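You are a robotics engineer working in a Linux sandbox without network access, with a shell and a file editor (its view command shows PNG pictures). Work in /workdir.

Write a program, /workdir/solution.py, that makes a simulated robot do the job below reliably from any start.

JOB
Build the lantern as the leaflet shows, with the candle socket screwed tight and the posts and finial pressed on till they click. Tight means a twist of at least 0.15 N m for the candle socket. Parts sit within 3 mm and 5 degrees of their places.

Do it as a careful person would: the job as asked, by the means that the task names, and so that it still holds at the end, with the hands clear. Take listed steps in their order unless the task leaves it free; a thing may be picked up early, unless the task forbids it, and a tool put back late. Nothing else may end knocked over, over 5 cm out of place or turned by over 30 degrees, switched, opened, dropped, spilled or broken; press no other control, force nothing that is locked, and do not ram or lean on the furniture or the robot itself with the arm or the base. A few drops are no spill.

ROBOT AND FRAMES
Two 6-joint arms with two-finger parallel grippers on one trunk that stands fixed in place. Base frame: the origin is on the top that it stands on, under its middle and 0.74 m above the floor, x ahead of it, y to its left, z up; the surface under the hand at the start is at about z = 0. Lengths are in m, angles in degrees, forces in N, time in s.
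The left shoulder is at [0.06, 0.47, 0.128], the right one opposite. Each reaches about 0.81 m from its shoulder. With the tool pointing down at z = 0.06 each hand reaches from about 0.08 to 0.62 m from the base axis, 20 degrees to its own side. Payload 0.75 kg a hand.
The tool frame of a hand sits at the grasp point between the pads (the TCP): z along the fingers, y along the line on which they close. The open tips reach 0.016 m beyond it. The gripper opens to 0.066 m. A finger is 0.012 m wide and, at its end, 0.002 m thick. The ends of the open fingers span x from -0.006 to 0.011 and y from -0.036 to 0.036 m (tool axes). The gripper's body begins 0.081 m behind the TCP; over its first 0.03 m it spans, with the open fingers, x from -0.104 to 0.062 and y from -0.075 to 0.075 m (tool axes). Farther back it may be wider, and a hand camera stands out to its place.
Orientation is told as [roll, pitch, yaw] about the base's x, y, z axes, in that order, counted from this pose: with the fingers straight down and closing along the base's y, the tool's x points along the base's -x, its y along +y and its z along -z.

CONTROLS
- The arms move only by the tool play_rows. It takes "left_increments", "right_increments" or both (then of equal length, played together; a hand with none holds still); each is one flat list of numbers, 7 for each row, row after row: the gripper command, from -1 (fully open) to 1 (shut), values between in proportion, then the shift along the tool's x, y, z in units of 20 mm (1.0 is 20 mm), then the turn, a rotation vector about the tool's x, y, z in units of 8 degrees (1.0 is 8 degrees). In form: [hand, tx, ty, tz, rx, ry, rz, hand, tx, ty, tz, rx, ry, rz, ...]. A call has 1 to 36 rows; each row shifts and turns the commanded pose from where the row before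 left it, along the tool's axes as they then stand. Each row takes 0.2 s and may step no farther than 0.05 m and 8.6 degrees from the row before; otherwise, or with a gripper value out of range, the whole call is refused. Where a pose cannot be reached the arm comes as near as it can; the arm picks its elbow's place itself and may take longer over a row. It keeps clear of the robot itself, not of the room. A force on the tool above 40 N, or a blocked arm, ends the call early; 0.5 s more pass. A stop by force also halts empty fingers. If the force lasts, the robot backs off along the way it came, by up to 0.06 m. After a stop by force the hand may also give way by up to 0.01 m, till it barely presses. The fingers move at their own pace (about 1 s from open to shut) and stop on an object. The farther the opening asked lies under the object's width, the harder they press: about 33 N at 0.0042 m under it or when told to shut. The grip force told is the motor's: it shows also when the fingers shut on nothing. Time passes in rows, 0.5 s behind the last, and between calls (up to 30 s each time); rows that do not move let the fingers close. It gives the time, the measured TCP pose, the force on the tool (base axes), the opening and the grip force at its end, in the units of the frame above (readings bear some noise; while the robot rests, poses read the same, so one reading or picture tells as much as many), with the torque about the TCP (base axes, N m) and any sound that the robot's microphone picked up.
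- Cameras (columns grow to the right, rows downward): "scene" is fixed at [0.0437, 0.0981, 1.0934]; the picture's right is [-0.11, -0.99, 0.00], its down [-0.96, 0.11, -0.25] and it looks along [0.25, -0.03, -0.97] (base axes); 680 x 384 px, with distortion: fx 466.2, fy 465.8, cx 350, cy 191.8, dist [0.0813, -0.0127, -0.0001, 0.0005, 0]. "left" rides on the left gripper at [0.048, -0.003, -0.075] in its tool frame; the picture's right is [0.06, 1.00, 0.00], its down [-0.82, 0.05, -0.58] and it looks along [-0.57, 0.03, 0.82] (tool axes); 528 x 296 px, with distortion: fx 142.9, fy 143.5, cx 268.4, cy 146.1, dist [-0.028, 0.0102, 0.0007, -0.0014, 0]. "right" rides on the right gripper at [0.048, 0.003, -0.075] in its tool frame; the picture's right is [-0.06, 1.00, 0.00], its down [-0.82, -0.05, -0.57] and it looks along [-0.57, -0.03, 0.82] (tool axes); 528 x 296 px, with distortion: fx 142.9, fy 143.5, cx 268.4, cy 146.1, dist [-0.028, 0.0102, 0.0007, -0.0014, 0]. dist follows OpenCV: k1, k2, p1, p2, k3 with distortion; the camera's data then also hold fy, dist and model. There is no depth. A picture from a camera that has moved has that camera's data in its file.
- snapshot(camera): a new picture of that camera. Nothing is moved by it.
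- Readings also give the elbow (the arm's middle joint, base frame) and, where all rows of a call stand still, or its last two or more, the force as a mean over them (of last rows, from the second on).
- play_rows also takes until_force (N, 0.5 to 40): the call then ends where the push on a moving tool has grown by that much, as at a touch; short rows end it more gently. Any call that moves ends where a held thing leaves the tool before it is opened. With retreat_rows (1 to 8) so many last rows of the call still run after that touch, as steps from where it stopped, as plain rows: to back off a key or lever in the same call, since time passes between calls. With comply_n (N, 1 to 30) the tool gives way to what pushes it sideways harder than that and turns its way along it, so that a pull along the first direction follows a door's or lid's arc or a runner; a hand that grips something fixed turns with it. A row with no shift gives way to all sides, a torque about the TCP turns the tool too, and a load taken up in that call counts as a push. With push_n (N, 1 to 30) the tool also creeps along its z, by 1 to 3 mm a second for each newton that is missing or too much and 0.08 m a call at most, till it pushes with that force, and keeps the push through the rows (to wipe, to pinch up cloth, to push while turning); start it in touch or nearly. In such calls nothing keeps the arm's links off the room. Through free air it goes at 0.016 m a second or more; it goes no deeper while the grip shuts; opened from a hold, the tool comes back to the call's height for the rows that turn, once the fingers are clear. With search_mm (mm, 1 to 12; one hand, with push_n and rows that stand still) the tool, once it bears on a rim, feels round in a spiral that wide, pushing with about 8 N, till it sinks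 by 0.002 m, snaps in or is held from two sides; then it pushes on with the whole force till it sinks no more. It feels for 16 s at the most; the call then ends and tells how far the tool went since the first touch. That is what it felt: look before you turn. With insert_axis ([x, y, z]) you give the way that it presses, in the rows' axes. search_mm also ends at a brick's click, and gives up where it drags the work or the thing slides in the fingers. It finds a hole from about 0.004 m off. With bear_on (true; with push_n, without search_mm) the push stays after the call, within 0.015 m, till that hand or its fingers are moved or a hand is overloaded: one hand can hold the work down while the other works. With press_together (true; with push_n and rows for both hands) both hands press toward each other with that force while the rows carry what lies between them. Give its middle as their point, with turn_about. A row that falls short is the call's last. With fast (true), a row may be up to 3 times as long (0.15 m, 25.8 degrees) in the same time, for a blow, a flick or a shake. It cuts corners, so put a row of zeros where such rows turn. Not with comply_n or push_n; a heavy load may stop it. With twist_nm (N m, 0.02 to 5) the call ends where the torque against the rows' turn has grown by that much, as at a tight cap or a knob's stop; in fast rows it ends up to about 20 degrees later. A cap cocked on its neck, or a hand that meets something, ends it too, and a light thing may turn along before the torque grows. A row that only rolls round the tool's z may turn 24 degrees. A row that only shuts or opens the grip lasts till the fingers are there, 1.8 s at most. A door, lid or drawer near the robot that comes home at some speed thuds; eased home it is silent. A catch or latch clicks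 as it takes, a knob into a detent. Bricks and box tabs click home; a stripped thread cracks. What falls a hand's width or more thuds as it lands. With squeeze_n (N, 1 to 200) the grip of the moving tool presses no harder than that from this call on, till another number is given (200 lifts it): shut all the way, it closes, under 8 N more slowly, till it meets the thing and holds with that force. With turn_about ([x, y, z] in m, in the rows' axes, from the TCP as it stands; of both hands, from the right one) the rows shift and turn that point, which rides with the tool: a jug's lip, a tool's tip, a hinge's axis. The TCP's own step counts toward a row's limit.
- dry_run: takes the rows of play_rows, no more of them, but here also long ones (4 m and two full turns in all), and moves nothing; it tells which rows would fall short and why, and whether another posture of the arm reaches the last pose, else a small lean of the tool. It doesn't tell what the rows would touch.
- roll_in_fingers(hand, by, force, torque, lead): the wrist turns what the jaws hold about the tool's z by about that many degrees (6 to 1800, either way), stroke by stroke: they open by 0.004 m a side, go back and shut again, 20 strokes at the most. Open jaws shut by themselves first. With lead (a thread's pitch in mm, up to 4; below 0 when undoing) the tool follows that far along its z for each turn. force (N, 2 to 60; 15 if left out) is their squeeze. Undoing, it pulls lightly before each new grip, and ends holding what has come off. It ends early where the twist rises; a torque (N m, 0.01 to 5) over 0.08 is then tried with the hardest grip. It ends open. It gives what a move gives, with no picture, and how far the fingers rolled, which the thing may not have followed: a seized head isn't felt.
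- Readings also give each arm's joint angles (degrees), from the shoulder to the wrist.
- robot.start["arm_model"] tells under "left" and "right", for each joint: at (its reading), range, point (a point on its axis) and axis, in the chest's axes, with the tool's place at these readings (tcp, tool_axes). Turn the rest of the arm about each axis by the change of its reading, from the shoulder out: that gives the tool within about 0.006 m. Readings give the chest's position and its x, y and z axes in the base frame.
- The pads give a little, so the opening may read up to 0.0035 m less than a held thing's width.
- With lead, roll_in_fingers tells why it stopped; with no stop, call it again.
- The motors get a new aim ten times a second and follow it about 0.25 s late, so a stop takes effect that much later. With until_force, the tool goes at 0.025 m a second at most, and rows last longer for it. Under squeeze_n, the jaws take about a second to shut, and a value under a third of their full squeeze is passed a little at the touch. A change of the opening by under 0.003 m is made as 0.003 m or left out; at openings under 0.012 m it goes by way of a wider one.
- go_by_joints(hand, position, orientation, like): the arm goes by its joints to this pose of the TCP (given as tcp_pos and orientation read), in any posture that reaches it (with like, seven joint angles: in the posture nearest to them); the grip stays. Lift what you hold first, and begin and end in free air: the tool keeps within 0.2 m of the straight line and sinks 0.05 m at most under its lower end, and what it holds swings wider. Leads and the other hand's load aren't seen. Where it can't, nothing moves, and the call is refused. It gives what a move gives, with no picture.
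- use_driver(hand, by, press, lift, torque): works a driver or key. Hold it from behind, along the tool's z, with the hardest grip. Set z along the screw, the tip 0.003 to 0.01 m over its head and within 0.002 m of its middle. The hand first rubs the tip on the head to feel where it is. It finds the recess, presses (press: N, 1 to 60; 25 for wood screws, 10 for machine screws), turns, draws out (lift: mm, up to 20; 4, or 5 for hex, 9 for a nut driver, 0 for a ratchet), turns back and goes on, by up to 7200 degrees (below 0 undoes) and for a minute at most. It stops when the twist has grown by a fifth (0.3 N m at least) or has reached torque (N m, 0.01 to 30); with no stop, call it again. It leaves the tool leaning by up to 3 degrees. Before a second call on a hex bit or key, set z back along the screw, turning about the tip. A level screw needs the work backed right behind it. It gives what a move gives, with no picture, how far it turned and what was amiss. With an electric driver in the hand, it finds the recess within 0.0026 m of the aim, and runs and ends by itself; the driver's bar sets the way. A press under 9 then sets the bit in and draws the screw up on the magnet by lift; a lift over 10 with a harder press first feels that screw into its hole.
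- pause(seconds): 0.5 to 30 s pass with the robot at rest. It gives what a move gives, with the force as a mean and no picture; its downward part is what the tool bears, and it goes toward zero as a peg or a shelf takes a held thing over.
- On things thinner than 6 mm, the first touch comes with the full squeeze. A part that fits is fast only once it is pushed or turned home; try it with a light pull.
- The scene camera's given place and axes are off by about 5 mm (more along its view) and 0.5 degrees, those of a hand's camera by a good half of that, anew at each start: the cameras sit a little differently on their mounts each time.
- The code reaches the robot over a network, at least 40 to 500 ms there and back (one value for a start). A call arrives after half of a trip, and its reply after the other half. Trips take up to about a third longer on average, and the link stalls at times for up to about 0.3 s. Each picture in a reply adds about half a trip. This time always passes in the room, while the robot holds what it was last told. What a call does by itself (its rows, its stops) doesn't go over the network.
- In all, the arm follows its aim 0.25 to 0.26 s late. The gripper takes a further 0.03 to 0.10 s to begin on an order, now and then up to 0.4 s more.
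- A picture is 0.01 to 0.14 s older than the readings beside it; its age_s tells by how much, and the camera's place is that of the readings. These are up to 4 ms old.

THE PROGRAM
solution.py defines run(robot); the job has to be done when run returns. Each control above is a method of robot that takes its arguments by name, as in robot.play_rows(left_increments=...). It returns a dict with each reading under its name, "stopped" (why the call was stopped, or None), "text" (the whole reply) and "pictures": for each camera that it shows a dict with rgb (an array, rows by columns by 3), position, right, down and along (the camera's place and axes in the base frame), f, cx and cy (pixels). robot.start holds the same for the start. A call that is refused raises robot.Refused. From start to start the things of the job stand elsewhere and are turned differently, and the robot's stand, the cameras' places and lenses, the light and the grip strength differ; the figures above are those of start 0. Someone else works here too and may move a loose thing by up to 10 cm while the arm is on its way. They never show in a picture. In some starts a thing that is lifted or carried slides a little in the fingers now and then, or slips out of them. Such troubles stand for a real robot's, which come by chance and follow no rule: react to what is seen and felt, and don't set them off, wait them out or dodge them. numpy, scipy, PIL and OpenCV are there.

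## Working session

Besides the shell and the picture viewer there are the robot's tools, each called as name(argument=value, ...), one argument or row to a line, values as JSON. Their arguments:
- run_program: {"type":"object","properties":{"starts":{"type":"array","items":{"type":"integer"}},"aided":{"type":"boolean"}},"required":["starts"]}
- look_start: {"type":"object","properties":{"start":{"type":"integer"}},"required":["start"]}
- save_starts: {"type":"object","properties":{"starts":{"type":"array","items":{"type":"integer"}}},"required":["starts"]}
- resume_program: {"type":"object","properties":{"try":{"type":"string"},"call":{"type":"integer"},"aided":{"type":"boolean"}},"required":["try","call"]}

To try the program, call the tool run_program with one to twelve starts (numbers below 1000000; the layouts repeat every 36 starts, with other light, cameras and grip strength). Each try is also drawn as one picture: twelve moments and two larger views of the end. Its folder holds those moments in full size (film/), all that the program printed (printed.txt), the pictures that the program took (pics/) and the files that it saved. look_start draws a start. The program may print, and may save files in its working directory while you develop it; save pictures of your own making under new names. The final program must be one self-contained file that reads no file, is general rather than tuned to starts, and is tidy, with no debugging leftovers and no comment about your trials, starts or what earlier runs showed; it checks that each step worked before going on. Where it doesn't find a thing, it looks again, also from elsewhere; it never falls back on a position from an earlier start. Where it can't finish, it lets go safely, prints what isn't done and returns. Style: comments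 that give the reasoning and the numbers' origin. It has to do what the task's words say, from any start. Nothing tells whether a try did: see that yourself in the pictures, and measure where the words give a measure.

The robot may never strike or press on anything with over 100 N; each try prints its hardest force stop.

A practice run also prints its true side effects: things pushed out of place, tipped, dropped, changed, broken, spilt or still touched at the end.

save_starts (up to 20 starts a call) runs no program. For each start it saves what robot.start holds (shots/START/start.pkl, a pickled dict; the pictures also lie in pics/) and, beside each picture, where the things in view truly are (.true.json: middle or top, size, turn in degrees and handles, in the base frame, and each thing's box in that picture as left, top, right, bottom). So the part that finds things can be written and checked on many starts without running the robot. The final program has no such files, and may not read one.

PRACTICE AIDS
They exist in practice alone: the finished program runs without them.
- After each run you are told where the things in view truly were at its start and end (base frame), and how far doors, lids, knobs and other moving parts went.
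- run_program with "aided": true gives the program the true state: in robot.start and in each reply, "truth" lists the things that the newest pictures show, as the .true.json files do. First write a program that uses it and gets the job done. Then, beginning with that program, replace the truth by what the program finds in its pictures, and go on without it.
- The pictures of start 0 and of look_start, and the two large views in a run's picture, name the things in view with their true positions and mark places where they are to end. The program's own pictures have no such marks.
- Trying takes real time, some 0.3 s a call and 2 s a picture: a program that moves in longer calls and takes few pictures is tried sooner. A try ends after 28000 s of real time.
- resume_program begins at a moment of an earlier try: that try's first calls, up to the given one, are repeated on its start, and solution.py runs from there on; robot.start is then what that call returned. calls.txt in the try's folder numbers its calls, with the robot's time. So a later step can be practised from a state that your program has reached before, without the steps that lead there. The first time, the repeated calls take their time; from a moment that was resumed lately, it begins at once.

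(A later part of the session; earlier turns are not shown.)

```bash
cd /workdir; cat src/70_job.py
```

```text
# ---------------------------------------------------------------------------------- the job

TRIES = 5               # for each step
SEATED = 4.5 * MM       # a part that is farther from its place stands on a rim: the least stroke is 12 mm
AWKWARD = 6             # a plan's cost from which a change of grip on the table is weighed
# Where lining up by eye has failed twice, the places round the aim are tried, in mm.
DODGES = ((0, 0), (0, 0), (1.5, 0), (-1.5, 0), (0, 1.5), (0, -1.5))
TWIST = 0.2             # N m beyond the wrist's friction; the task asks for 0.15


def tipped(degrees, height, middle=0):
    """A part's pose when tipped over about a point of its axis, so many mm up, that lies at a height."""
    return pose((0, 0, height * MM), turn(1, degrees * DEG)) @ pose((0, 0, -middle * MM))


class Job:
    def __init__(self, robot):
        self.world = world = World(robot.start)
        upright, square, anyhow = (np.eye(4), 0), (np.eye(4), 90 * DEG), 360 * DEG
        self.base = world.add("base", base_shape(), square)
        self.dish = world.add("dish", dish_shape(), upright, turned=True, wobble=1.5)
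        self.socket = world.add("socket", socket_shape(), (tipped(90, 14.4, 19), anyhow), upright,
                                (tipped(74, 13.8, 19), anyhow), (tipped(180, 38.5), 0), turned=True)
        self.candle = world.add("candle", candle_shape(), upright, (tipped(90, 9.8, 28), anyhow), turned=True)
        self.frame = world.add("frame", frame_shape(), square, wobble=1.5)
        self.roof = world.add("roof", roof_shape(), square, turned=True, wobble=0.7)
        self.finial = world.add("finial", finial_shape(), (tipped(82, 13, 17), anyhow), upright, turned=True, wobble=1.5)
        self.holder = world.add("holder", holder_shape(), (np.eye(4), 180 * DEG), rough=1)
        self.rack = world.add("rack", rack_shape(), (np.eye(4), anyhow), rough=1)
        self.shelves = world.add("shelves", shelves_shape(), upright, rough=FURNITURE)
        self.leaflet = world.add("leaflet", leaflet_shape(), (tipped(30, 0), 0), rough=FURNITURE)
        self.posts = [world.add(f"post {count + 1}", post_shape(), (tipped(90, 11.6, 65), anyhow), slender=True)
                      for count in range(4)]
        self.panes = {colour: world.add(colour + " pane", pane_shape(colour), slender=True) for colour in PANES}
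        # Both lean a little in their slots, and may stand off their middles.
        for post, slot in zip(self.posts, POST_SLOTS):
            world.put(post, pose((slot, 0, 24 * MM)), doubt(0.6, 0.5, 1, 0.3), self.holder)
        for pane, slot in zip(self.panes.values(), PANE_SLOTS):
            world.put(pane, pose((0, slot, 8 * MM)), doubt(1, 1, 0.5, 0.3) * (1.5, 0.6, 1, 1.3, 0.2, 1), self.rack)
        self.arms = Arms(robot, world)
        self.eyes = Eyes(world, self.arms, [self.base, self.rack, self.holder, self.frame, self.roof,
                                            self.finial, self.socket, self.dish, self.candle])
        self.held = None        # the handling and the grip of the part that is in a hand
        self.ends = []          # where that part came from and where it goes, as (carrier, pose) pairs
        self.pressed = None     # the part that was last pressed home
        self.trusted = set()    # things that seemed gone in this step, and were then found in their places
        self.sides = {}         # each pane's place

    # ------------------------------------------------------------------------------ taking

    def expect(self, body, shares):
        """Raises Missing if a thing should have shown in some views and did not."""
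        shares = [share for share in shares if share is not None]
        if shares and not seen(max(shares)) and body not in self.trusted:
            raise Missing(body)

    def holds(self, hand, how):
        """The pads give by up to 3.5 mm, but less on something thin."""
        return max(how.width - 4.5 * MM, 0.35 * how.width) < self.world.width[hand] < how.width + 2 * MM

    def approach(self, part, how, hand, grip):
        """Brings the open fingers round a part."""
        world, arms, eyes = self.world, self.arms, self.eyes
        arms.grip(hand, how.opening)
        arms.travel(hand, raised(world.pose(part) @ grip, STANDOFF), world.pose(part) @ grip)
        axis = world.pose(part)[:3, 2]
        shares = eyes.look(hand, self.base, part.root, part, anew=part if axis[2] < 0.5 else None)
        self.expect(part.root, [shares.get(part.root), shares.get(part)])
        if axis @ world.pose(part)[:3, 2] < np.cos(15 * DEG):
            raise Trouble(f"the {part.name} lies otherwise than it seemed")
        arms.settle(hand, raised(world.pose(part) @ grip, STANDOFF), 1.5 * MM)
        if arms.sink(hand, world.pose(part) @ grip, 8 * MM) > 6 * MM:
            raise Missing(part, "does not let the fingers down round it")
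        eyes.look(hand, part)

    def take(self, part, how, plan):
        world, arms, hand, stand = self.world, self.arms, plan.hand, part.root
        self.approach(part, how, hand, plan.grip)
        arms.grip(hand, 0, squeeze_n=how.squeeze)
        if not self.holds(hand, how):
            raise Missing(part, f"is not between the fingers, which shut to {world.width[hand] / MM:.0f} mm")
        self.held, self.ends = (how, plan.grip), [(part.parent, part.local)]
        self.pressed, arms.clicked = None, False
        world.clasp(part, hand, plan.grip)
        if stand is part:
            self.draw_out(part)
        else:
            world.loosen(stand, 2 * stand.give)     # it may be dragged along a little
        arms.rise(hand, how.stroke + HOVER if stand is self.base else how.lift)
        # A wide part that has swivelled between the pads would hit what it is meant to pass over.
        if part.large and (self.eyes.look(hand, part, jump=10)[part] or 1) < 0.7 * MATCH:
            self.put_back(part)
            raise Trouble(f"the {part.name} hung askew in the fingers")

    def draw_out(self, part):
        """Draws a held part back, just over the table, until it is 12 mm clear of the shelves above it."""
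        world, hand, marks = self.world, part.parent, self.eyes.marks(part)
        shelves, start = [(self.shelves.shape, world.pose(self.shelves))], world.pose(hand)
        back = next(way for way in itertools.count(0, 5 * MM) if gaps_to(shelves, marks - (way, 0, 0), 0.02).min() > 12 * MM)
        if back:
            self.ends = [(None, pose((-back, 0, 0)) @ self.ends[0][1])]
            for shift in ((0, 0, 12 * MM), (-back, 0, 12 * MM)):
                self.arms.free(self.arms.slide(hand, pose(shift) @ start))

    # ------------------------------------------------------------------------------ placing

    def watch(self, part, stops):
        """Has the idle hand look at the foot of a held part. The holding hand's camera judges
        distance poorly, so a view across its own is best."""
        world, idle = self.world, OTHER[part.parent]
        marks = load_balls(part.shape, stops[1] @ part.local)[:, :3]
        marks = marks[marks[:, 2] < marks[:, 2].min() + 0.04]
        _, tool = lookout(world, idle, marks, stops, heading(stops[0][:3, 1]) + np.pi / 2)
        if tool is not None and miss(world.pose(idle), tool)[0] > 12 * MM:
            self.arms.opening[idle] = OPEN
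            with contextlib.suppress(NoWay):
                self.arms.visit(idle, tool)

    def cameras(self, part, hand, carrier):
        """Who looks at a part being placed. From aside, the dish mirrors too much to be measured."""
        return [hand] if carrier is None or part is self.dish else [OTHER[hand], hand]

    def inspect(self, part, hand, carrier, jump=4):
        """Looks at a part and at what it goes on; tells how well each matched in each view."""
        root = carrier.root if carrier else self.base
        views = [self.eyes.look(camera, root, carrier, part, jump=jump) for camera in self.cameras(part, hand, carrier)]
        if carrier:
            self.expect(root, [view.get(body) for view in views for body in (root, carrier)])
        return [view[part] for view in views if view[part] is not None]

    def line_up(self, part, how, carrier, place):
        """Brings a held part to just over its place, by eye. Returns the tool's pose as a function of
        the part's height over that place."""
        world, arms, hand = self.world, self.arms, part.parent

        def tool(height):
            return raised(world.pose(carrier) @ place, height) @ inverse(part.local)

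        arms.travel(hand, tool(how.stroke + HOVER), tool(0))
        if len(self.cameras(part, hand, carrier)) > 1:
            self.watch(part, [tool(0), tool(how.stroke), tool(STANDOFF)])
        world.loosen(part, part.give)
        if not seen((self.inspect(part, hand, carrier) or [1])[0]):
            self.inspect(part, hand, carrier, jump=10)      # it may have slid a long way
        arms.settle(hand, tool(how.stroke + 4 * MM), 2 * MM, part.local[:3, 3])
        if carrier:
            self.inspect(part, hand, carrier)
            arms.settle(hand, tool(how.stroke + 4 * MM), 0.9 * MM, part.local[:3, 3])
        return tool

    def astray(self, part, carrier, place):
        """How far a part is from a place: at its middle, or in height at any corner."""
        off = carry(self.world.pose(part), part.shape.corners) - carry(self.world.pose(carrier) @ place, part.shape.corners)
        return max(np.linalg.norm(off.mean(axis=0)), np.abs(off[:, 2]).max())

    def set_down(self, part, how, carrier, place):
        """Lowers a held part into its place. The arm is soft and stops at a touch, so a part that
        lands on a rim does no harm and is lined up anew."""
        world, arms, hand = self.world, self.arms, part.parent
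        self.ends.append((carrier, place))
        # Half of its way in, a part is past the rim, and finds the rest when let go or pressed.
        enough = min(how.stroke / 2, 8 * MM)
        for dodge in DODGES:
            tool = self.line_up(part, how, carrier, pose(np.append(dodge, 0) * MM) @ place)
            short = arms.sink(hand, tool(-2 * MM), 3 * MM if how.stroke < 0.03 else 5 * MM) - 2 * MM
            if not self.holds(hand, how):
                raise Trouble(f"the {part.name} has slipped out")
            if arms.clicked or (carrier is None and short < 2 * SEATED):
                return
            # The touch may have shifted both; only a look tells whether it is down all round.
            world.loosen(part, part.give)
            world.loosen(self.base, 1.5 * self.base.give)
            if short < enough:
                self.inspect(part, hand, carrier)
                short = self.astray(part, carrier, place)
                if short < enough or arms.clicked:
                    return
            arms.rise(hand, tool(how.stroke + HOVER)[2, 3] - world.pose(hand)[2, 3])
        raise Trouble(f"the {part.name} stays {short / MM:.0f} mm from its place")

    def click(self, part):
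        """Presses a held part straight down, harder and harder, until it is heard to click. No push
        fit takes more than 30 N."""
        world, arms, hand = self.world, self.arms, part.parent
        for force in (10, 15, 20, 25, 30):
            if not arms.clicked:
                arms.press(hand, world.pose(part)[:3, 3], force)
        arms.press(hand, np.zeros(3), 0)
        self.pressed = part

    def let_go(self, part, carrier, place):
        world, arms, hand, how = self.world, self.arms, part.parent, self.held[0]
        world.put(part, place, doubt(1, 1, 1) if carrier else doubt(3, 0.05, 3, 0.3), carrier)
        arms.grip(hand, how.opening)
        self.held = None
        arms.rise(hand, STANDOFF)

    def put_back(self, part):
        """Returns a held part to where it came from, or at least lets go of it on something."""
        world, hand, how, (carrier, place) = self.world, part.parent, self.held[0], self.ends[0]
        try:
            self.set_down(part, how._replace(stroke=0.7 * how.lift), carrier, place)
        except Trouble:
            if not self.holds(hand, how):
                raise
            self.arms.sink(hand, raised(world.pose(hand), -world.pose(part)[2, 3] - 0.02), 5 * MM)
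            carrier, place = None, world.pose(part)
        self.let_go(part, carrier, place)

    # ------------------------------------------------------------------------------ carrying

    def relay(self, part, how, goals, direct):
        """Sets a part down on the table, turned or stood up, if that makes its way easier than the
        direct one. Tells whether it did."""
        stations = [(station, period) for spot in free_spots(self.world, part) for rest, period in part.rests[:2]
                    for _, station in turned(pose(spot) @ rest, np.arange(0, period - 1e-6, 30 * DEG) if period else [0])]
        onward = choose(self.world, part, how, goals, [station for station, _ in stations]) if stations else []
        ends = [end for plan, (station, period) in zip(onward, stations) if plan.hand
                for end in turned(station, np.arange(0, 6.28, period) if period else ALL_ROUND, plan.cost + 3)]
        ways = [way._replace(stroke=5 * MM) for way in (how, *how.others) if ends]
        plan, how = min([(direct, None)] + [(choose(self.world, part, way, ends)[0], way) for way in ways],
                        key=lambda option: option[0].cost)
        if how is None:
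            return False
        self.take(part, how, plan)
        self.set_down(part, how, None, ends[plan.goal][1])
        self.let_go(part, None, ends[plan.goal][1])
        self.expect(part, [self.eyes.look(plan.hand, self.base, part)[part]])
        return True

    def bring(self, part, how, carrier, places):
        """Takes a part and lowers it into the easiest of its (cost, pose) places; returns that pose."""
        world = self.world

        def goals():
            return [(cost, world.pose(carrier) @ place) for cost, place in places]

        if part.parent not in HANDS:
            self.eyes.check_table()
            plan = choose(world, part, how, goals())[0]
            if plan.cost > AWKWARD and self.relay(part, how, goals(), plan):
                plan = choose(world, part, how, goals())[0]
            if plan.hand is None:
                raise Trouble(f"no grip takes the {part.name} to its place")
            self.take(part, how, plan)
        self.eyes.check_table()
        costs = placing(world, part.parent, part, how, self.held[1][None], goals())[:, 0]
        if not np.isfinite(costs.min()):
            self.put_back(part)
            raise Trouble(f"the {part.name} can no longer be placed with that grip")
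        self.set_down(part, how, carrier, places[costs.argmin()][1])
        return places[costs.argmin()][1]

    def sits(self, part, carrier, places):
        return part.parent is carrier and min(self.astray(part, carrier, place) for _, place in places) < SEATED

    def check_seat(self, part, cameras, place, places):
        """Looks whether a part that was let go has stayed in its place. One view can misjudge that,
        and to take a part off again is a risk of its own, so all views have to speak against it."""
        carrier, shares = part.parent, []
        for camera in cameras:
            self.world.put(part, place, part.give, carrier)
            shares.append(self.eyes.look(camera, carrier.root, carrier, part)[part])
            if seen(shares[-1]) and self.sits(part, carrier, places):
                return
        self.expect(part, shares)
        if not self.sits(part, carrier, places):
            raise Missing(part, f"seems to sit {self.astray(part, carrier, place) / MM:.0f} mm off its place")

    def fit(self, part, how, carrier, places):
        if not self.sits(part, carrier, places):
            place = self.bring(part, how, carrier, places)
            cameras = self.cameras(part, part.parent, carrier)
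            self.let_go(part, carrier, place)
            self.check_seat(part, cameras, place, places)

    def press_on(self, part, how, carrier, places):
        """Fits a part that clicks. The click shows that it is home, and from then on it cannot move.
        A click between two calls goes unheard, so after the hardest push it is enough to see the part
        in its place: to pull at it would lift the whole lantern."""
        if not (self.pressed is part and self.sits(part, carrier, places)):
            place = self.bring(part, how, carrier, places)
            cameras = self.cameras(part, part.parent, carrier)
            self.click(part)
            self.world.loosen(self.base, self.base.give)
            self.let_go(part, carrier, place)
            if not self.arms.clicked:
                print(f"  the {part.name} was pressed with 30 N, but no click was heard")
                self.check_seat(part, cameras, place, places)
        self.fix(part, carrier, min((place for _, place in places), key=lambda place: sum(miss(part.local, place))))

    def fix(self, part, carrier, place):
        part.fast = True
        self.world.put(part, place, np.zeros(6), carrier)

    # ------------------------------------------------------------------------------ the steps

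    def sweep(self):
        """The hand that can turn the socket farthest in one stroke, its first grip, and that angle."""
        world, strokes = self.world, []
        for hand in HANDS:
            costs = taking(world, hand, SCREWING, [world.pose(self.socket)])[0]
            rolls = SENSE[hand] * np.array([world.joints_for(hand, world.pose(self.socket) @ grip)[5] for _, grip in SCREWING.grips])
            order = np.argsort(rolls)
            for first, steps in itertools.product(range(len(order)), range(3, 16)):
                if first + steps < len(order):
                    strokes.append((costs[order[first:first + steps + 1]].max() + 24 / steps, hand, order[first], steps))
        cost, hand, first, steps = min(strokes)
        if not np.isfinite(cost):
            raise Trouble("there is no room to turn the socket")
        return hand, SCREWING.grips[first][1], steps * ALL_ROUND[1]

    def screw(self):
        """Turns the socket clockwise, stroke by stroke, until it resists a fast twist and then a slow one."""
        world, arms = self.world, self.arms
        hand, grip, stroke = self.sweep()
        arms.park(OTHER[hand])
        self.approach(self.socket, SCREWING, hand, grip)
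        first, turns = world.joints[hand][5], 0
        while turns < 6:        # twice what the thread has
            arms.grip(hand, 0, squeeze_n=SCREWING.squeeze)
            if not self.holds(hand, SCREWING):
                raise Missing(self.socket, "is not between the fingers")
            tight = (arms.roll(hand, stroke, 7 * DEG, twist_nm=TWIST)["stopped"]
                     and arms.roll(hand, 14 * DEG, 2 * DEG, twist_nm=TWIST)["stopped"])
            turns += abs(world.joints[hand][5] - first) / (360 * DEG)
            if not self.holds(hand, SCREWING):
                raise Missing(self.socket, "has left the fingers")
            arms.grip(hand, SCREWING.opening)
            if tight:
                arms.rise(hand, STANDOFF)
                return
            arms.free(arms.roll(hand, SENSE[hand] * (first - arms.aim[hand][5]), 20 * DEG))
        raise Trouble("the socket turns without getting tight")

    def fit_socket(self):
        self.fit(self.socket, SOCKET, self.base, turned(SOCKET_START, ALL_ROUND))
        self.screw()
        self.fix(self.socket, self.base, SOCKET_PLACE)
        self.world.loosen(self.base, 2 * self.base.give)

    def fit_post(self):
        """The hole that is hardest to reach goes first, as each post takes some room from the next."""
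        world, base = self.world, self.world.pose(self.base)
        holes = [hole for hole in POST_PLACES if all(miss(post.local, hole)[0] > 0.01 for post in self.posts if post.fast)]
        loose = [post for post in self.posts if not post.fast]
        loose = [post for post in loose if post.parent is not self.holder] or loose
        hardest, post = holes[0], loose[0]
        if post.parent not in HANDS:
            costs = np.array([[choose(world, post, POST, turned(base @ hole, SQUARE))[0].cost for post in loose] for hole in holes])
            row = np.minimum(costs.min(axis=1), 20).argmax()
            hardest, post = holes[row], loose[costs[row].argmin()]
        self.press_on(post, POST, self.base, sum((turned(hole, SQUARE, 0 if hole is hardest else 6) for hole in holes), []))

    def pane_cost(self, colour, place):
        goals = turned(self.world.pose(self.base) @ place, SQUARE[::2])
        return min(choose(self.world, self.panes[colour], PANE, goals)[0].cost, 30)

    def fit_panes(self, pair):
        """The base is alike on all sides, so the red pane may go on whichever suits the arms best; a
        tie goes to the one that faces the robot. The leaflet leaves the order within a pair free."""
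        if not self.sides:
            costs = {colour: [self.pane_cost(colour, place) for place in PANE_PLACES] for colour in PANES}
            front = min(range(4), key=lambda side: 10 * (self.world.pose(self.base) @ PANE_PLACES[side])[0, 3] + sum(
                costs[colour][(side + count) % 4] for count, colour in enumerate(PANES_ROUND)))
            self.sides = {colour: PANE_PLACES[(front + count) % 4] for count, colour in enumerate(PANES_ROUND)}
        if all(self.panes[colour].parent is self.rack for colour in pair):
            first, second = (self.pane_cost(colour, self.sides[colour]) for colour in pair)
            pair = pair[::-1] if first > second + 4 else pair
        for colour in sorted(pair, key=lambda colour: self.panes[colour].parent is self.rack):
            self.fit(self.panes[colour], PANE, self.base, turned(self.sides[colour], SQUARE[::2]))

    def steps(self):
        """The leaflet's steps, in its order."""
        do = functools.partial
        return [("finding the parts", do(self.eyes.survey, self.base, self.leaflet, self.shelves)),
                ("the drip dish", do(self.fit, self.dish, DISH, self.base, turned(DISH_PLACE, ALL_ROUND))),
                ("the socket, screwed tight", self.fit_socket),
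                ("the candle", do(self.fit, self.candle, CANDLE, self.socket, turned(CANDLE_PLACE, ALL_ROUND))),
                *[(f"the {nth} post", self.fit_post) for nth in ("first", "second", "third", "fourth")],
                ("the green and blue panes", do(self.fit_panes, PANES[:2])),
                ("the red and yellow panes", do(self.fit_panes, PANES[2:])),
                ("the top frame", do(self.fit, self.frame, FRAME, self.base, turned(FRAME_PLACE, SQUARE))),
                ("the roof", do(self.fit, self.roof, ROOF, self.frame, turned(ROOF_PLACE, SQUARE))),
                ("the finial", do(self.press_on, self.finial, FINIAL, self.roof, turned(FINIAL_PLACE, ALL_ROUND)))]

    # ------------------------------------------------------------------------------ trouble

    def free_hands(self):
        """Gets both hands up and clear, with their load if they still have it. Returns a part that
        one has lost; it is taken to have fallen straight down, until a look tells better."""
        world, arms, lost = self.world, self.arms, None
        for hand in HANDS:
            part = world.load(hand)
            if part and arms.clicked:
                self.pressed = part
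                self.let_go(part, *self.ends[-1])
            elif part and not self.holds(hand, self.held[0]):
                under = world.pose(part)[:3, 3] * (1, 1, 0)
                world.put(part, pose(under) @ (part.rests[0][0] if part.rests else np.eye(4)), doubt(5, 0.05, 5, 0.3))
                for carrier, place in self.ends:
                    if np.linalg.norm((world.pose(carrier) @ place)[:2, 3] - under[:2]) < 0.01:
                        world.put(part, place, doubt(1, 0.05, 1, 0.3), carrier)
                lost, self.held = part, None
                self.eyes.upset.add(part)
            if not world.load(hand) and arms.opening[hand] == 0:
                arms.grip(hand, min(world.width[hand] + 14 * MM, OPEN))
            arms.rise(hand)
        return lost

    def recover(self, trouble, regrip):
        missing = self.free_hands() or getattr(trouble, "body", None)
        self.eyes.check_table()
        if missing:
            before = self.world.pose(missing) if missing.known else None
            self.eyes.find(missing)
            if before is not None and miss(before, self.world.pose(missing))[0] < 8 * MM:
                self.trusted.add(missing)
        elif regrip and self.held:
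            self.put_back(self.world.load("left") or self.world.load("right"))

    def attempt(self, step):
        """Tries a step a few times; after every second failure a held part is gripped anew."""
        trouble, self.trusted = None, set()
        for count in range(TRIES):
            try:
                if trouble:
                    self.recover(trouble, regrip=count % 2 == 0)
                step()
                return True
            except Trouble as latest:
                trouble = latest
                print(f"  {trouble}")
        return False

    def finish(self):
        """Leaves nothing in the hands, and the hands clear of the work."""
        with contextlib.suppress(Trouble):
            self.free_hands()
            if self.held:
                self.put_back(self.world.load("left") or self.world.load("right"))
        for hand in HANDS:
            with contextlib.suppress(Trouble):
                self.arms.park(hand)


def run(robot):
    job = Job(robot)
    steps = job.steps()
    while steps and job.attempt(steps[0][1]):
        print("Done:", steps.pop(0)[0])
    job.finish()
    print("Not done: " + "; ".join(name for name, _ in steps) if steps else "The lantern is built.")
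```

```bash
cd /workdir; cat src/20_shapes.py; cat t3.py
```

```text
# ---------------------------------------------------------------------------------- shapes

class Shape:
    """Convex pieces, each of one material. Sizes are given in mm."""

    def __init__(self, creases=False):
        self.creases = creases      # whether edges within one material show well enough to use
        self.planes, self.materials, self.corners, self.radius = [], [], np.zeros((0, 3)), 0.0
        self.lines, self.rings, self.cones = [], [], []
        self.bulk = []              # (middle, half sizes) of what the arms have to keep clear of

    def piece(self, material, corners):
        corners = np.asarray(corners, float) * MM
        planes = ConvexHull(corners).equations
        self.planes.append(planes[np.unique(planes.round(5), axis=0, return_index=True)[1]])
        self.materials.append(MATERIALS.index(material))
        self.corners = np.vstack([self.corners, corners])
        self.radius = np.linalg.norm(self.corners, axis=1).max()
        return self

    def box(self, material, half, low, high, at=(0, 0), top=None, lid=None):
        """A block, or with the half sizes of its top a stump of a pyramid; lid is its top's own material."""
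        signs = np.array([(1, 1), (-1, 1), (-1, -1), (1, -1)])
        foot = np.c_[signs * half + at, [low] * 4]
        head = np.c_[signs * (half if top is None else top) + at, [high] * 4]
        self.lines += list(zip(head * MM, np.roll(head, 1, 0) * MM))
        if high - low > 0.5:        # anything thinner is a mark on a face: a hole or a groove
            self.lines += list(zip(foot * MM, np.roll(foot, 1, 0) * MM)) + list(zip(foot * MM, head * MM))
        if lid:
            self.piece(lid, np.vstack([head - 0.1 * UP, head + 0.05 * UP]))
        return self.piece(material, np.vstack([foot, head]))

    def lathe(self, material, profile, at=(0, 0)):
        """A turned piece from (radius, height) pairs, bottom up."""
        around = np.arange(16) * np.pi / 8
        for (r0, z0), (r1, z1) in zip(profile, profile[1:]):
            if z1 > z0:
                self.piece(material, [(at[0] + r * np.cos(a), at[1] + r * np.sin(a), z)
                                      for r, z in ((r0, z0), (r1, z1)) for a in around])
            if z1 - z0 > 0.5:
                self.cones.append(np.array([*at, r0, z0, r1, z1]) * MM)
        flat = profile[-1][1] - profile[0][1] <= 0.5
        for r, z in profile[-1 if flat else 0:]:
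            ring = np.array([*at, r, z]) * MM
            self.rings = [other for other in self.rings if np.abs(other - ring).max() > 0.2 * MM] + [ring]
        return self

    def bowl(self, material, section):
        """A hollow turned wall from its section: inner foot, inner rim, outer rim, outer foot."""
        for start in np.arange(16) * np.pi / 8:
            self.piece(material, [(1.01 * r * np.cos(a), 1.01 * r * np.sin(a), z)
                                  for r, z in section for a in (start, start + np.pi / 8)])
        self.rings += [np.array([0, 0, r, z]) * MM for r, z in section[2:]]
        self.cones.append(np.array([0, 0, *section[3], *section[2]]) * MM)
        return self

    def fills(self, half, low, high, at=(0, 0)):
        """Room that the shape takes up: a block, or for a single half size a cylinder."""
        self.bulk.append((np.array([*at, (low + high) / 2]) * MM, np.append(half, (high - low) / 2) * MM))
        return self

    def padded(self, margin):
        self.bulk = [(middle, half + margin) for middle, half in self.bulk]
        return self

    def outline(self, eye, step):
        """Points about a step apart on all edges as seen from the eye, with their directions and
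        the number of the line, or quarter of a ring, that each lies on."""
        lines = list(self.lines)
        for x, y, r0, z0, r1, z1 in self.cones:
            off = eye[:2] - (x, y)
            cosine = (r0 + (r1 - r0) * (eye[2] - z0) / (z1 - z0)) / (np.hypot(*off) + 1e-9)
            if abs(cosine) < 1:
                for a in heading(off) + np.arccos(cosine) * np.array([1, -1]):
                    lines.append([np.array([x + r * np.cos(a), y + r * np.sin(a), z])
                                  for r, z in ((r0, z0), (r1, z1))])
        points, directions, numbers = [], [], []
        for a, b in lines:
            count = int(np.clip(np.linalg.norm(b - a) / step, 1, 40))
            points.append(a + (np.arange(count)[:, None] + 0.75) / (count + 0.5) * (b - a))
            directions.append(np.tile(unit(b - a), (count, 1)))
            numbers.append(np.full(count, 4 * len(numbers)))
        for x, y, r, z in self.rings:
            count = int(np.clip(2 * np.pi * r / step, 6, 90))
            a = np.arange(count) * 2 * np.pi / count
            points.append(np.c_[x + r * np.cos(a), y + r * np.sin(a), np.full(count, z)])
            directions.append(np.c_[-np.sin(a), np.cos(a), np.zeros(count)])
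            numbers.append(4 * len(numbers) + np.arange(count) * 4 // count)
        return np.vstack(points), np.vstack(directions), np.concatenate(numbers)

    def cast(self, eye, rays, shrink=0.0):
        """Distance along each ray to the first piece (infinite for none), and its material."""
        depth, material = np.full(len(rays), np.inf), np.zeros(len(rays), int)
        for planes, kind in zip(self.planes, self.materials):
            height = planes[:, :3] @ eye + planes[:, 3] + shrink
            slope = rays @ planes[:, :3].T
            crossing = -height / np.where(np.abs(slope) < 1e-9, 1e-9, slope)
            enter = np.where(slope < -1e-9, crossing, 0).max(axis=1)
            leave = np.where(slope < -1e-9, np.inf, crossing).min(axis=1)
            hit = (enter < leave) & (enter < depth)
            depth[hit], material[hit] = enter[hit], kind
        return depth, material


# How each material looks: mean and spread of log green, log red/green and log green/blue, with
# the table's own colour taken off. "robot" is never trusted as a backdrop.
PALETTE = {
    "table": ((0.00, 0.00, 0.00), (0.22, 0.03, 0.07)),
    "mahogany": ((-1.10, 0.47, 0.16), (0.30, 0.12, 0.14)),
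    "hole": ((-2.30, 0.40, -0.05), (0.40, 0.22, 0.16)),
    "pine": ((-0.38, 0.22, 0.35), (0.32, 0.07, 0.11)),
    "groove": ((-1.30, 0.32, 0.44), (0.45, 0.11, 0.19)),
    "oak": ((-0.80, 0.31, 0.30), (0.55, 0.08, 0.13)),
    "brass": ((-0.70, 0.31, 0.76), (0.40, 0.09, 0.26)),
    "brass wall": ((-0.95, 0.36, 0.62), (0.55, 0.12, 0.33)),      # mirrors what is round it
    "tin": ((-0.20, 0.02, 0.00), (0.38, 0.06, 0.14)),
    "tin wall": ((-0.55, 0.04, 0.04), (0.35, 0.04, 0.09)),
    "wax": ((-0.02, 0.00, -0.01), (0.25, 0.04, 0.09)),
    "lit wax": ((0.20, -0.01, -0.06), (0.15, 0.04, 0.07)),
    "red": ((-1.50, 1.30, 0.08), (0.42, 0.30, 0.13)),
    "green": ((-0.60, -0.60, 0.62), (0.36, 0.22, 0.20)),
    "blue": ((-1.08, -0.30, -0.78), (0.28, 0.18, 0.18)),
    "yellow": ((-0.21, 0.17, 1.12), (0.24, 0.07, 0.26)),
    "red glass": ((-1.60, 1.03, 0.07), (0.75, 0.55, 0.16)),
    "green glass": ((-0.80, -0.10, 0.36), (0.50, 0.26, 0.28)),
    "blue glass": ((-1.25, 0.00, -0.48), (0.58, 0.20, 0.35)),
    "yellow glass": ((-0.55, 0.34, 1.09), (0.20, 0.09, 0.48)),
    "shelf": ((-0.70, 0.38, 0.65), (0.45, 0.08, 0.20)),
    "paper": ((0.05, -0.01, -0.14), (0.20, 0.03, 0.05)),
    "finger": ((-1.60, 0.00, -0.10), (0.35, 0.10, 0.15)),
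    "print": ((-0.87, 0.15, 0.24), (0.45, 0.25, 0.16)),
    "robot": ((0.00, 0.00, 0.00), (9.00, 9.00, 9.00)),
}
MATERIALS = list(PALETTE)
MEANS, SPREADS = np.array(list(PALETTE.values())).transpose(1, 0, 2)
# In shade the table gets darker and warmer, much like brass or wood; this is a usual measure of it.
SHADE = 0.5 * np.array([-1, 0.16, 0.28])
MOTLEY = ("print", "red glass", "green glass", "blue glass", "yellow glass")

# The parts, measured in the hand cameras' pictures. Each stands upright on its origin, as it does
# in the lantern, except that a post's origin is at its shoulder, over the tenon.
BASE_TOP, POST_OFFSET = 36 * MM, 55 * MM
CORNERS = ((1, 1), (-1, 1), (-1, -1), (1, -1))


def base_shape(step=18, top=36, stud=2.9, tip=49.4, half=78, hole=7.6, at=55):
    shape = Shape().box("mahogany", half, step, top).box("print", 84, 0, step - 3).box("mahogany", 84, step - 3, step)
    for x, y in CORNERS:
        shape.box("hole", hole, top, top + 0.05, at=(at * x, at * y))
    return shape.lathe("brass", [(stud, top), (stud, tip), (1.5, 52)]).fills((84, 84), 0, 36).fills(3, 36, 52)


def dish_shape(foot=24.1, rim=27.7, high=11, wall=1.3, floor=1.8, inner=22.9, hole=3.6):
    shape = Shape(creases=True).lathe("tin", [(inner, floor - 0.4), (inner, floor)])
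    shape.bowl("tin wall", [(inner, floor), (rim - wall, high), (rim, high), (foot, 0)])
    return shape.lathe("table", [(hole, floor), (hole, floor + 0.05)]).fills(27.5, 0, 12)


def socket_shape(stem=8.9, neck=14.2, shoulder=18.9, cup=14.4, high=38.5, bore=10.7):
    shape = Shape().lathe("brass wall", [(stem, 0), (stem, neck), (cup, shoulder), (cup, high - 0.1)])
    shape.lathe("brass", [(cup, high - 0.1), (cup, high)]).lathe("groove", [(bore, high), (bore, high + 0.05)])
    return shape.fills(14.3, 18, 39).fills(9, 0, 18)


def candle_shape(radius=9.8, high=57):
    shape = Shape().lathe("wax", [(radius, 0), (radius, high - 0.1)])
    return shape.lathe("lit wax", [(radius, high - 0.1), (radius, high)]).fills(10, 0, 61)


def post_shape(half=11.5, high=130.1, peg=4.2, tip=141.7, groove=2.6):
    shape = Shape(creases=True).box("pine", half, 0, high).box("pine", 6.5, -14, 0)
    shape.box("groove", (half + 0.05, groove), 0.1, high - 8).box("groove", (groove, half + 0.05), 0.1, high - 8)
    # The grooves run out into funnels, so their ends show no edge.
    shape.lines = [(a, b) for a, b in shape.lines if a[2] != b[2] or a[2] not in (0.1 * MM, (high - 8) * MM)]
    return shape.lathe("pine", [(peg, high), (peg, high + 5), (1.5, tip)]).fills((11.5, 11.5), 0, 130).fills(5, -14, 141)


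def pane_shape(colour, half=47.8, thick=1.95, high=127.8, border=10.8):
    shape = Shape().box(colour + " glass", (half - border, 0.6), border, high - border)
    for side in (1, -1):
        shape.box(colour, (border / 2, thick), 0, high, at=(side * (half - border / 2), 0))
    shape.box(colour, (half - border, thick), 0, border).box(colour, (half - border, thick), high - border, high)
    return shape.fills((48, 2), 0, 128)


def frame_shape(outer=71.8, inner=40.2, high=12.8, hole=5.4):
    shape = Shape()
    middle, bar = (outer + inner) / 2, (outer - inner) / 2
    for side in (1, -1):
        for half, at in (((outer, bar), (0, side * middle)), ((bar, inner), (side * middle, 0))):
            shape.box("mahogany", half, 0, high, at).fills(half, 0, high, at)
    for x, y in CORNERS:
        shape.lathe("hole", [(hole, high), (hole, high + 0.05)], at=(55 * x, 55 * y))
    return shape


def roof_shape(eaves=66, low=12, ridge=16, high=48, chimney=15.9, cap=67.5, pin=3.7, lip=38):
    shape = Shape(creases=True).box("tin", eaves, low, high, top=ridge).box("tin", lip, 0, low)
    shape.lathe("tin", [(chimney, high), (chimney, cap)]).lathe("brass", [(pin, cap), (pin, 75), (1.2, 79)])
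    for half, bottom in ((66, 12), (53, 21), (41, 30), (28, 39)):
        shape.fills((half, half), bottom, bottom + 9)
    return shape.fills((lip, lip), 0, 12).fills(16, 48, 68).fills(4, 68, 79)


def finial_shape(collar=10.7, neck=12, belly=13.8, waist=19.4, upper=10.7, shoulder=29.1, crown=2, high=34):
    profile = [(collar, 0), (collar, neck), (belly, waist), (upper, shoulder), (crown, high)]
    return Shape().lathe("red", profile).fills(14, 0, 34)


def holder_shape(long=108, wide=24.3, step=6, high=24):
    return Shape().box("oak", (108, 30), 0, step).box("oak", (long, wide), step, high).fills((108, 30), 0, 24)


def rack_shape():
    """The tops of the slots' cheeks catch the light, and look as pale as pine."""
    shape = Shape().box("oak", (40, 90), 0, 8)
    for slot, side in itertools.product(PANE_SLOTS, (1, -1)):
        shape.box("oak", (40, 4.3), 8, 34, at=(0, slot / MM + side * 7.4), lid="pine")
    return shape.fills((40, 90), 0, 34)


def shelves_shape(gap=260, wide=421, deep=215, high=115, slab=14):
    """The two shelves at the back of the table; the origin lies midway between their fronts."""
    shape = Shape().fills((20, 900), 0, 900, at=(deep + 30, 0))     # the wall behind them
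    for side in (1, -1):
        at = (deep / 2, side * (gap + wide / 2))
        shape.box("shelf", (deep / 2, wide / 2), high - slab, high, at).fills((deep / 2, wide / 2), 0, high, at)
        for y in np.linspace(gap + 7, gap + wide - 7, 4):
            shape.box("shelf", (deep / 2 - 2, 6), 0, high - slab, at=(deep / 2, side * y))
        shape.fills((45, 140), high, high + 85, at=(105, side * (gap + 280)))   # their tins
    return shape


def leaflet_shape(half=210, high=305):
    return Shape().box("paper", (1, half), 0, high).fills((30, half), 0, high, at=(28, 0))


# Where the posts stand along their holder's x and the panes along their rack's y.
POST_SLOTS = np.array([-84, -28, 28, 84]) * MM
PANE_SLOTS = np.array([-69, -23, 23, 69]) * MM


def finger_shape(width, tip=16, near=8.3, far=-1.5, root=-28, flare=7.6, slope=25, side=19.8):
    """The two fingers' sharp edges in the tool frame, which show where the hand camera sits."""
    shape = Shape()
    for s in (1, -1):
        def at(x, y, z):
            return np.array([x, s * (width / MM / 2 + y), z])
        a, b, c, d = at(near, 0, tip), at(far, 0, tip), at(root, flare, -55), at(side, slope, -40)
        shape.piece("finger", [a, b, c, d, at(near, 1.5, tip), at(far, 1.5, tip), at(root, slope, -55)])
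        shape.lines += [(a * MM, b * MM), (b * MM, (b + 0.85 * (c - b)) * MM),
                        (at(near, 1.5, tip) * MM, (0.4 * at(near, 1.5, tip) + 0.6 * d) * MM)]
    return shape


ARM_GAP = 12 * MM       # extra room round an arm: between two arms the errors of both add up


@functools.lru_cache(None)
def hand_shape(width):
    """What the hand hides, with a millimetre or two to spare."""
    shape = Shape()
    for s in (1, -1):
        for sections in (((17.5, -5.5, 7, -0.7, 4), (-40, -25, 20, -0.7, 27), (-58, -33, 22, -0.7, 28)),
                         ((-38, -30, 22, 2, 27), (-47, -33, 29.5, 2, 27.5), (-57, -33, 29.5, 2, 27.5),
                          (-80, -33, 20, 2, 28))):
            shape.piece("robot", [(x, s * (width / MM / 2 + y), z) for z, x0, x1, y0, y1 in sections
                                  for x in (x0, x1) for y in (y0, y1)])
    for half, low, high, x in (((28, 80), -98, -74, -6), ((44, 44), -225, -95, 0), ((40, 30), -138, -88, -80)):
        shape.box("robot", half, low, high, at=(x, 0)).fills(half, low, high, at=(x, 0))
    reach = width / MM / 2
    shape.fills((14, reach + 14), -15, 17).fills((30, reach + 27), -75, -15)
    return shape.fills((22, 14), -110, -66, at=(42, 0)).padded(ARM_GAP)


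def limb_shapes():
    """Upper arm and forearm, each in its own frame, stout enough to cover their motors."""
    upper, fore = Shape(), Shape()
    for limb, half, low, high, x in ((upper, (35, 55), -30, 320, 0), (upper, (60, 55), 260, 345, 35),
                                     (fore, (35, 55), -30, 90, 0), (fore, (30, 30), 90, 210, 0),
                                     (fore, (40, 45), 200, 335, 0)):
        limb.box("robot", half, low, high, at=(x, 0)).fills(half, low, high, at=(x, 0))
    return upper.padded(ARM_GAP), fore.padded(ARM_GAP)


def stand_shape():
    """The arms' feet, the pole between them with its head, and the wall on the right at its nearest."""
    shape = Shape().lathe("robot", [(58, 0), (58, 30), (40, 90)]).fills(58, 0, 90)
    shape.piece("robot", [(x + dx, y, z) for x, z in ((0, 60), (-165, 565)) for dx in (-22, 22) for y in (-20, 20)])
    for y in (470, -470):
        shape.lathe("robot", [(105, 0), (105, 15), (70, 15), (60, 130)], at=(60, y))
        # The robot itself keeps its hands this far from the feet, as dry_run tells.
        shape.box("robot", (60, 45), 0, 50, at=(-60, y)).fills(112, 0, 88, at=(60, y)).fills(64, 0, 155, at=(60, y))
    shape.box("robot", (38, 52), 660, 720, at=(-115, 0)).box("robot", (22, 20), 550, 740, at=(-160, 0))
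    for z in range(90, 600, 85):
        shape.fills((38, 22), z, z + 85, at=((18 - z) / 3.06, 0))
    return shape.fills((70, 55), 600, 750, at=(-130, 0)).fills((900, 20), 0, 900, at=(0, -660))


from lk import *
import glob
def furniture(S):
    step=3*MM;high=115*MM
    x,y=np.arange(0.40,0.90,step),np.arange(-0.85,1.0,step)
    spots=np.dstack(np.broadcast_arrays(x[:,None],y,high))
    px=S.picture.pixels(carry(inverse(S.world.camera('scene')[0]),spots))
    k=MATERIALS.index('shelf')
    off=((sample(S.tint,px)-MEANS[k])/SPREADS[k])[...,1:]
    brown=np.where(np.square(off).sum(axis=2)<6,1,-1)*(sample(S.covered,px,cv2.INTER_NEAREST)==0)
    t=np.zeros((int(.215/step),int(2*.681/step)+1),np.float32);n=int(.421/step);t[:,:n]=t[:,-n:]=1
    sc=cv2.matchTemplate(brown.astype(np.float32),t,cv2.TM_CCORR)/t.sum()
    i,j=np.unravel_index(sc.argmax(),sc.shape);far=sc[:,np.abs(np.arange(sc.shape[1])-j)>15].max()
    return x[i],y[j]+.681,sc.max(),far,brown
ims=[]
items=[('s',i) for i in range(36)]+[('r',r) for r in sorted(glob.glob('runs/024_start5*')+glob.glob('runs/024_start6*'))]
for kind,i in items:
    class R: start=start(i) if kind=='s' else pickle.load(open(i+'/start.pkl','rb'))
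    job=Job(R);w=job.world;pic=Picture('scene',R.start['pictures']['scene'])
    x,y,m,far,br=furniture(Search(w,pic,job.shelves))
    w.spot(job.shelves,pose((x,y,0)),doubt(6,.05,.1,.05),'scene');sh=w.observe(pic,job.shelves,least=.3)
    print(str(i)[-2:],'%.3f %.3f m%.2f/%.2f'%(x,y,m,far),'%.2f'%sh,w.pose(job.shelves)[:2,3].round(3).tolist(),end=' | ')
    w.put(job.leaflet,pose((.004,0,0))@job.leaflet.rests[0][0],np.zeros(6),job.shelves)
    if i in (1,6,7,28,33,34,29,15): ims.append(draw(w,pic,[job.shelves,job.leaflet],s=1,flip=False)[:200])
mont(ims,'v/a.png',cols=2,s=1)
```

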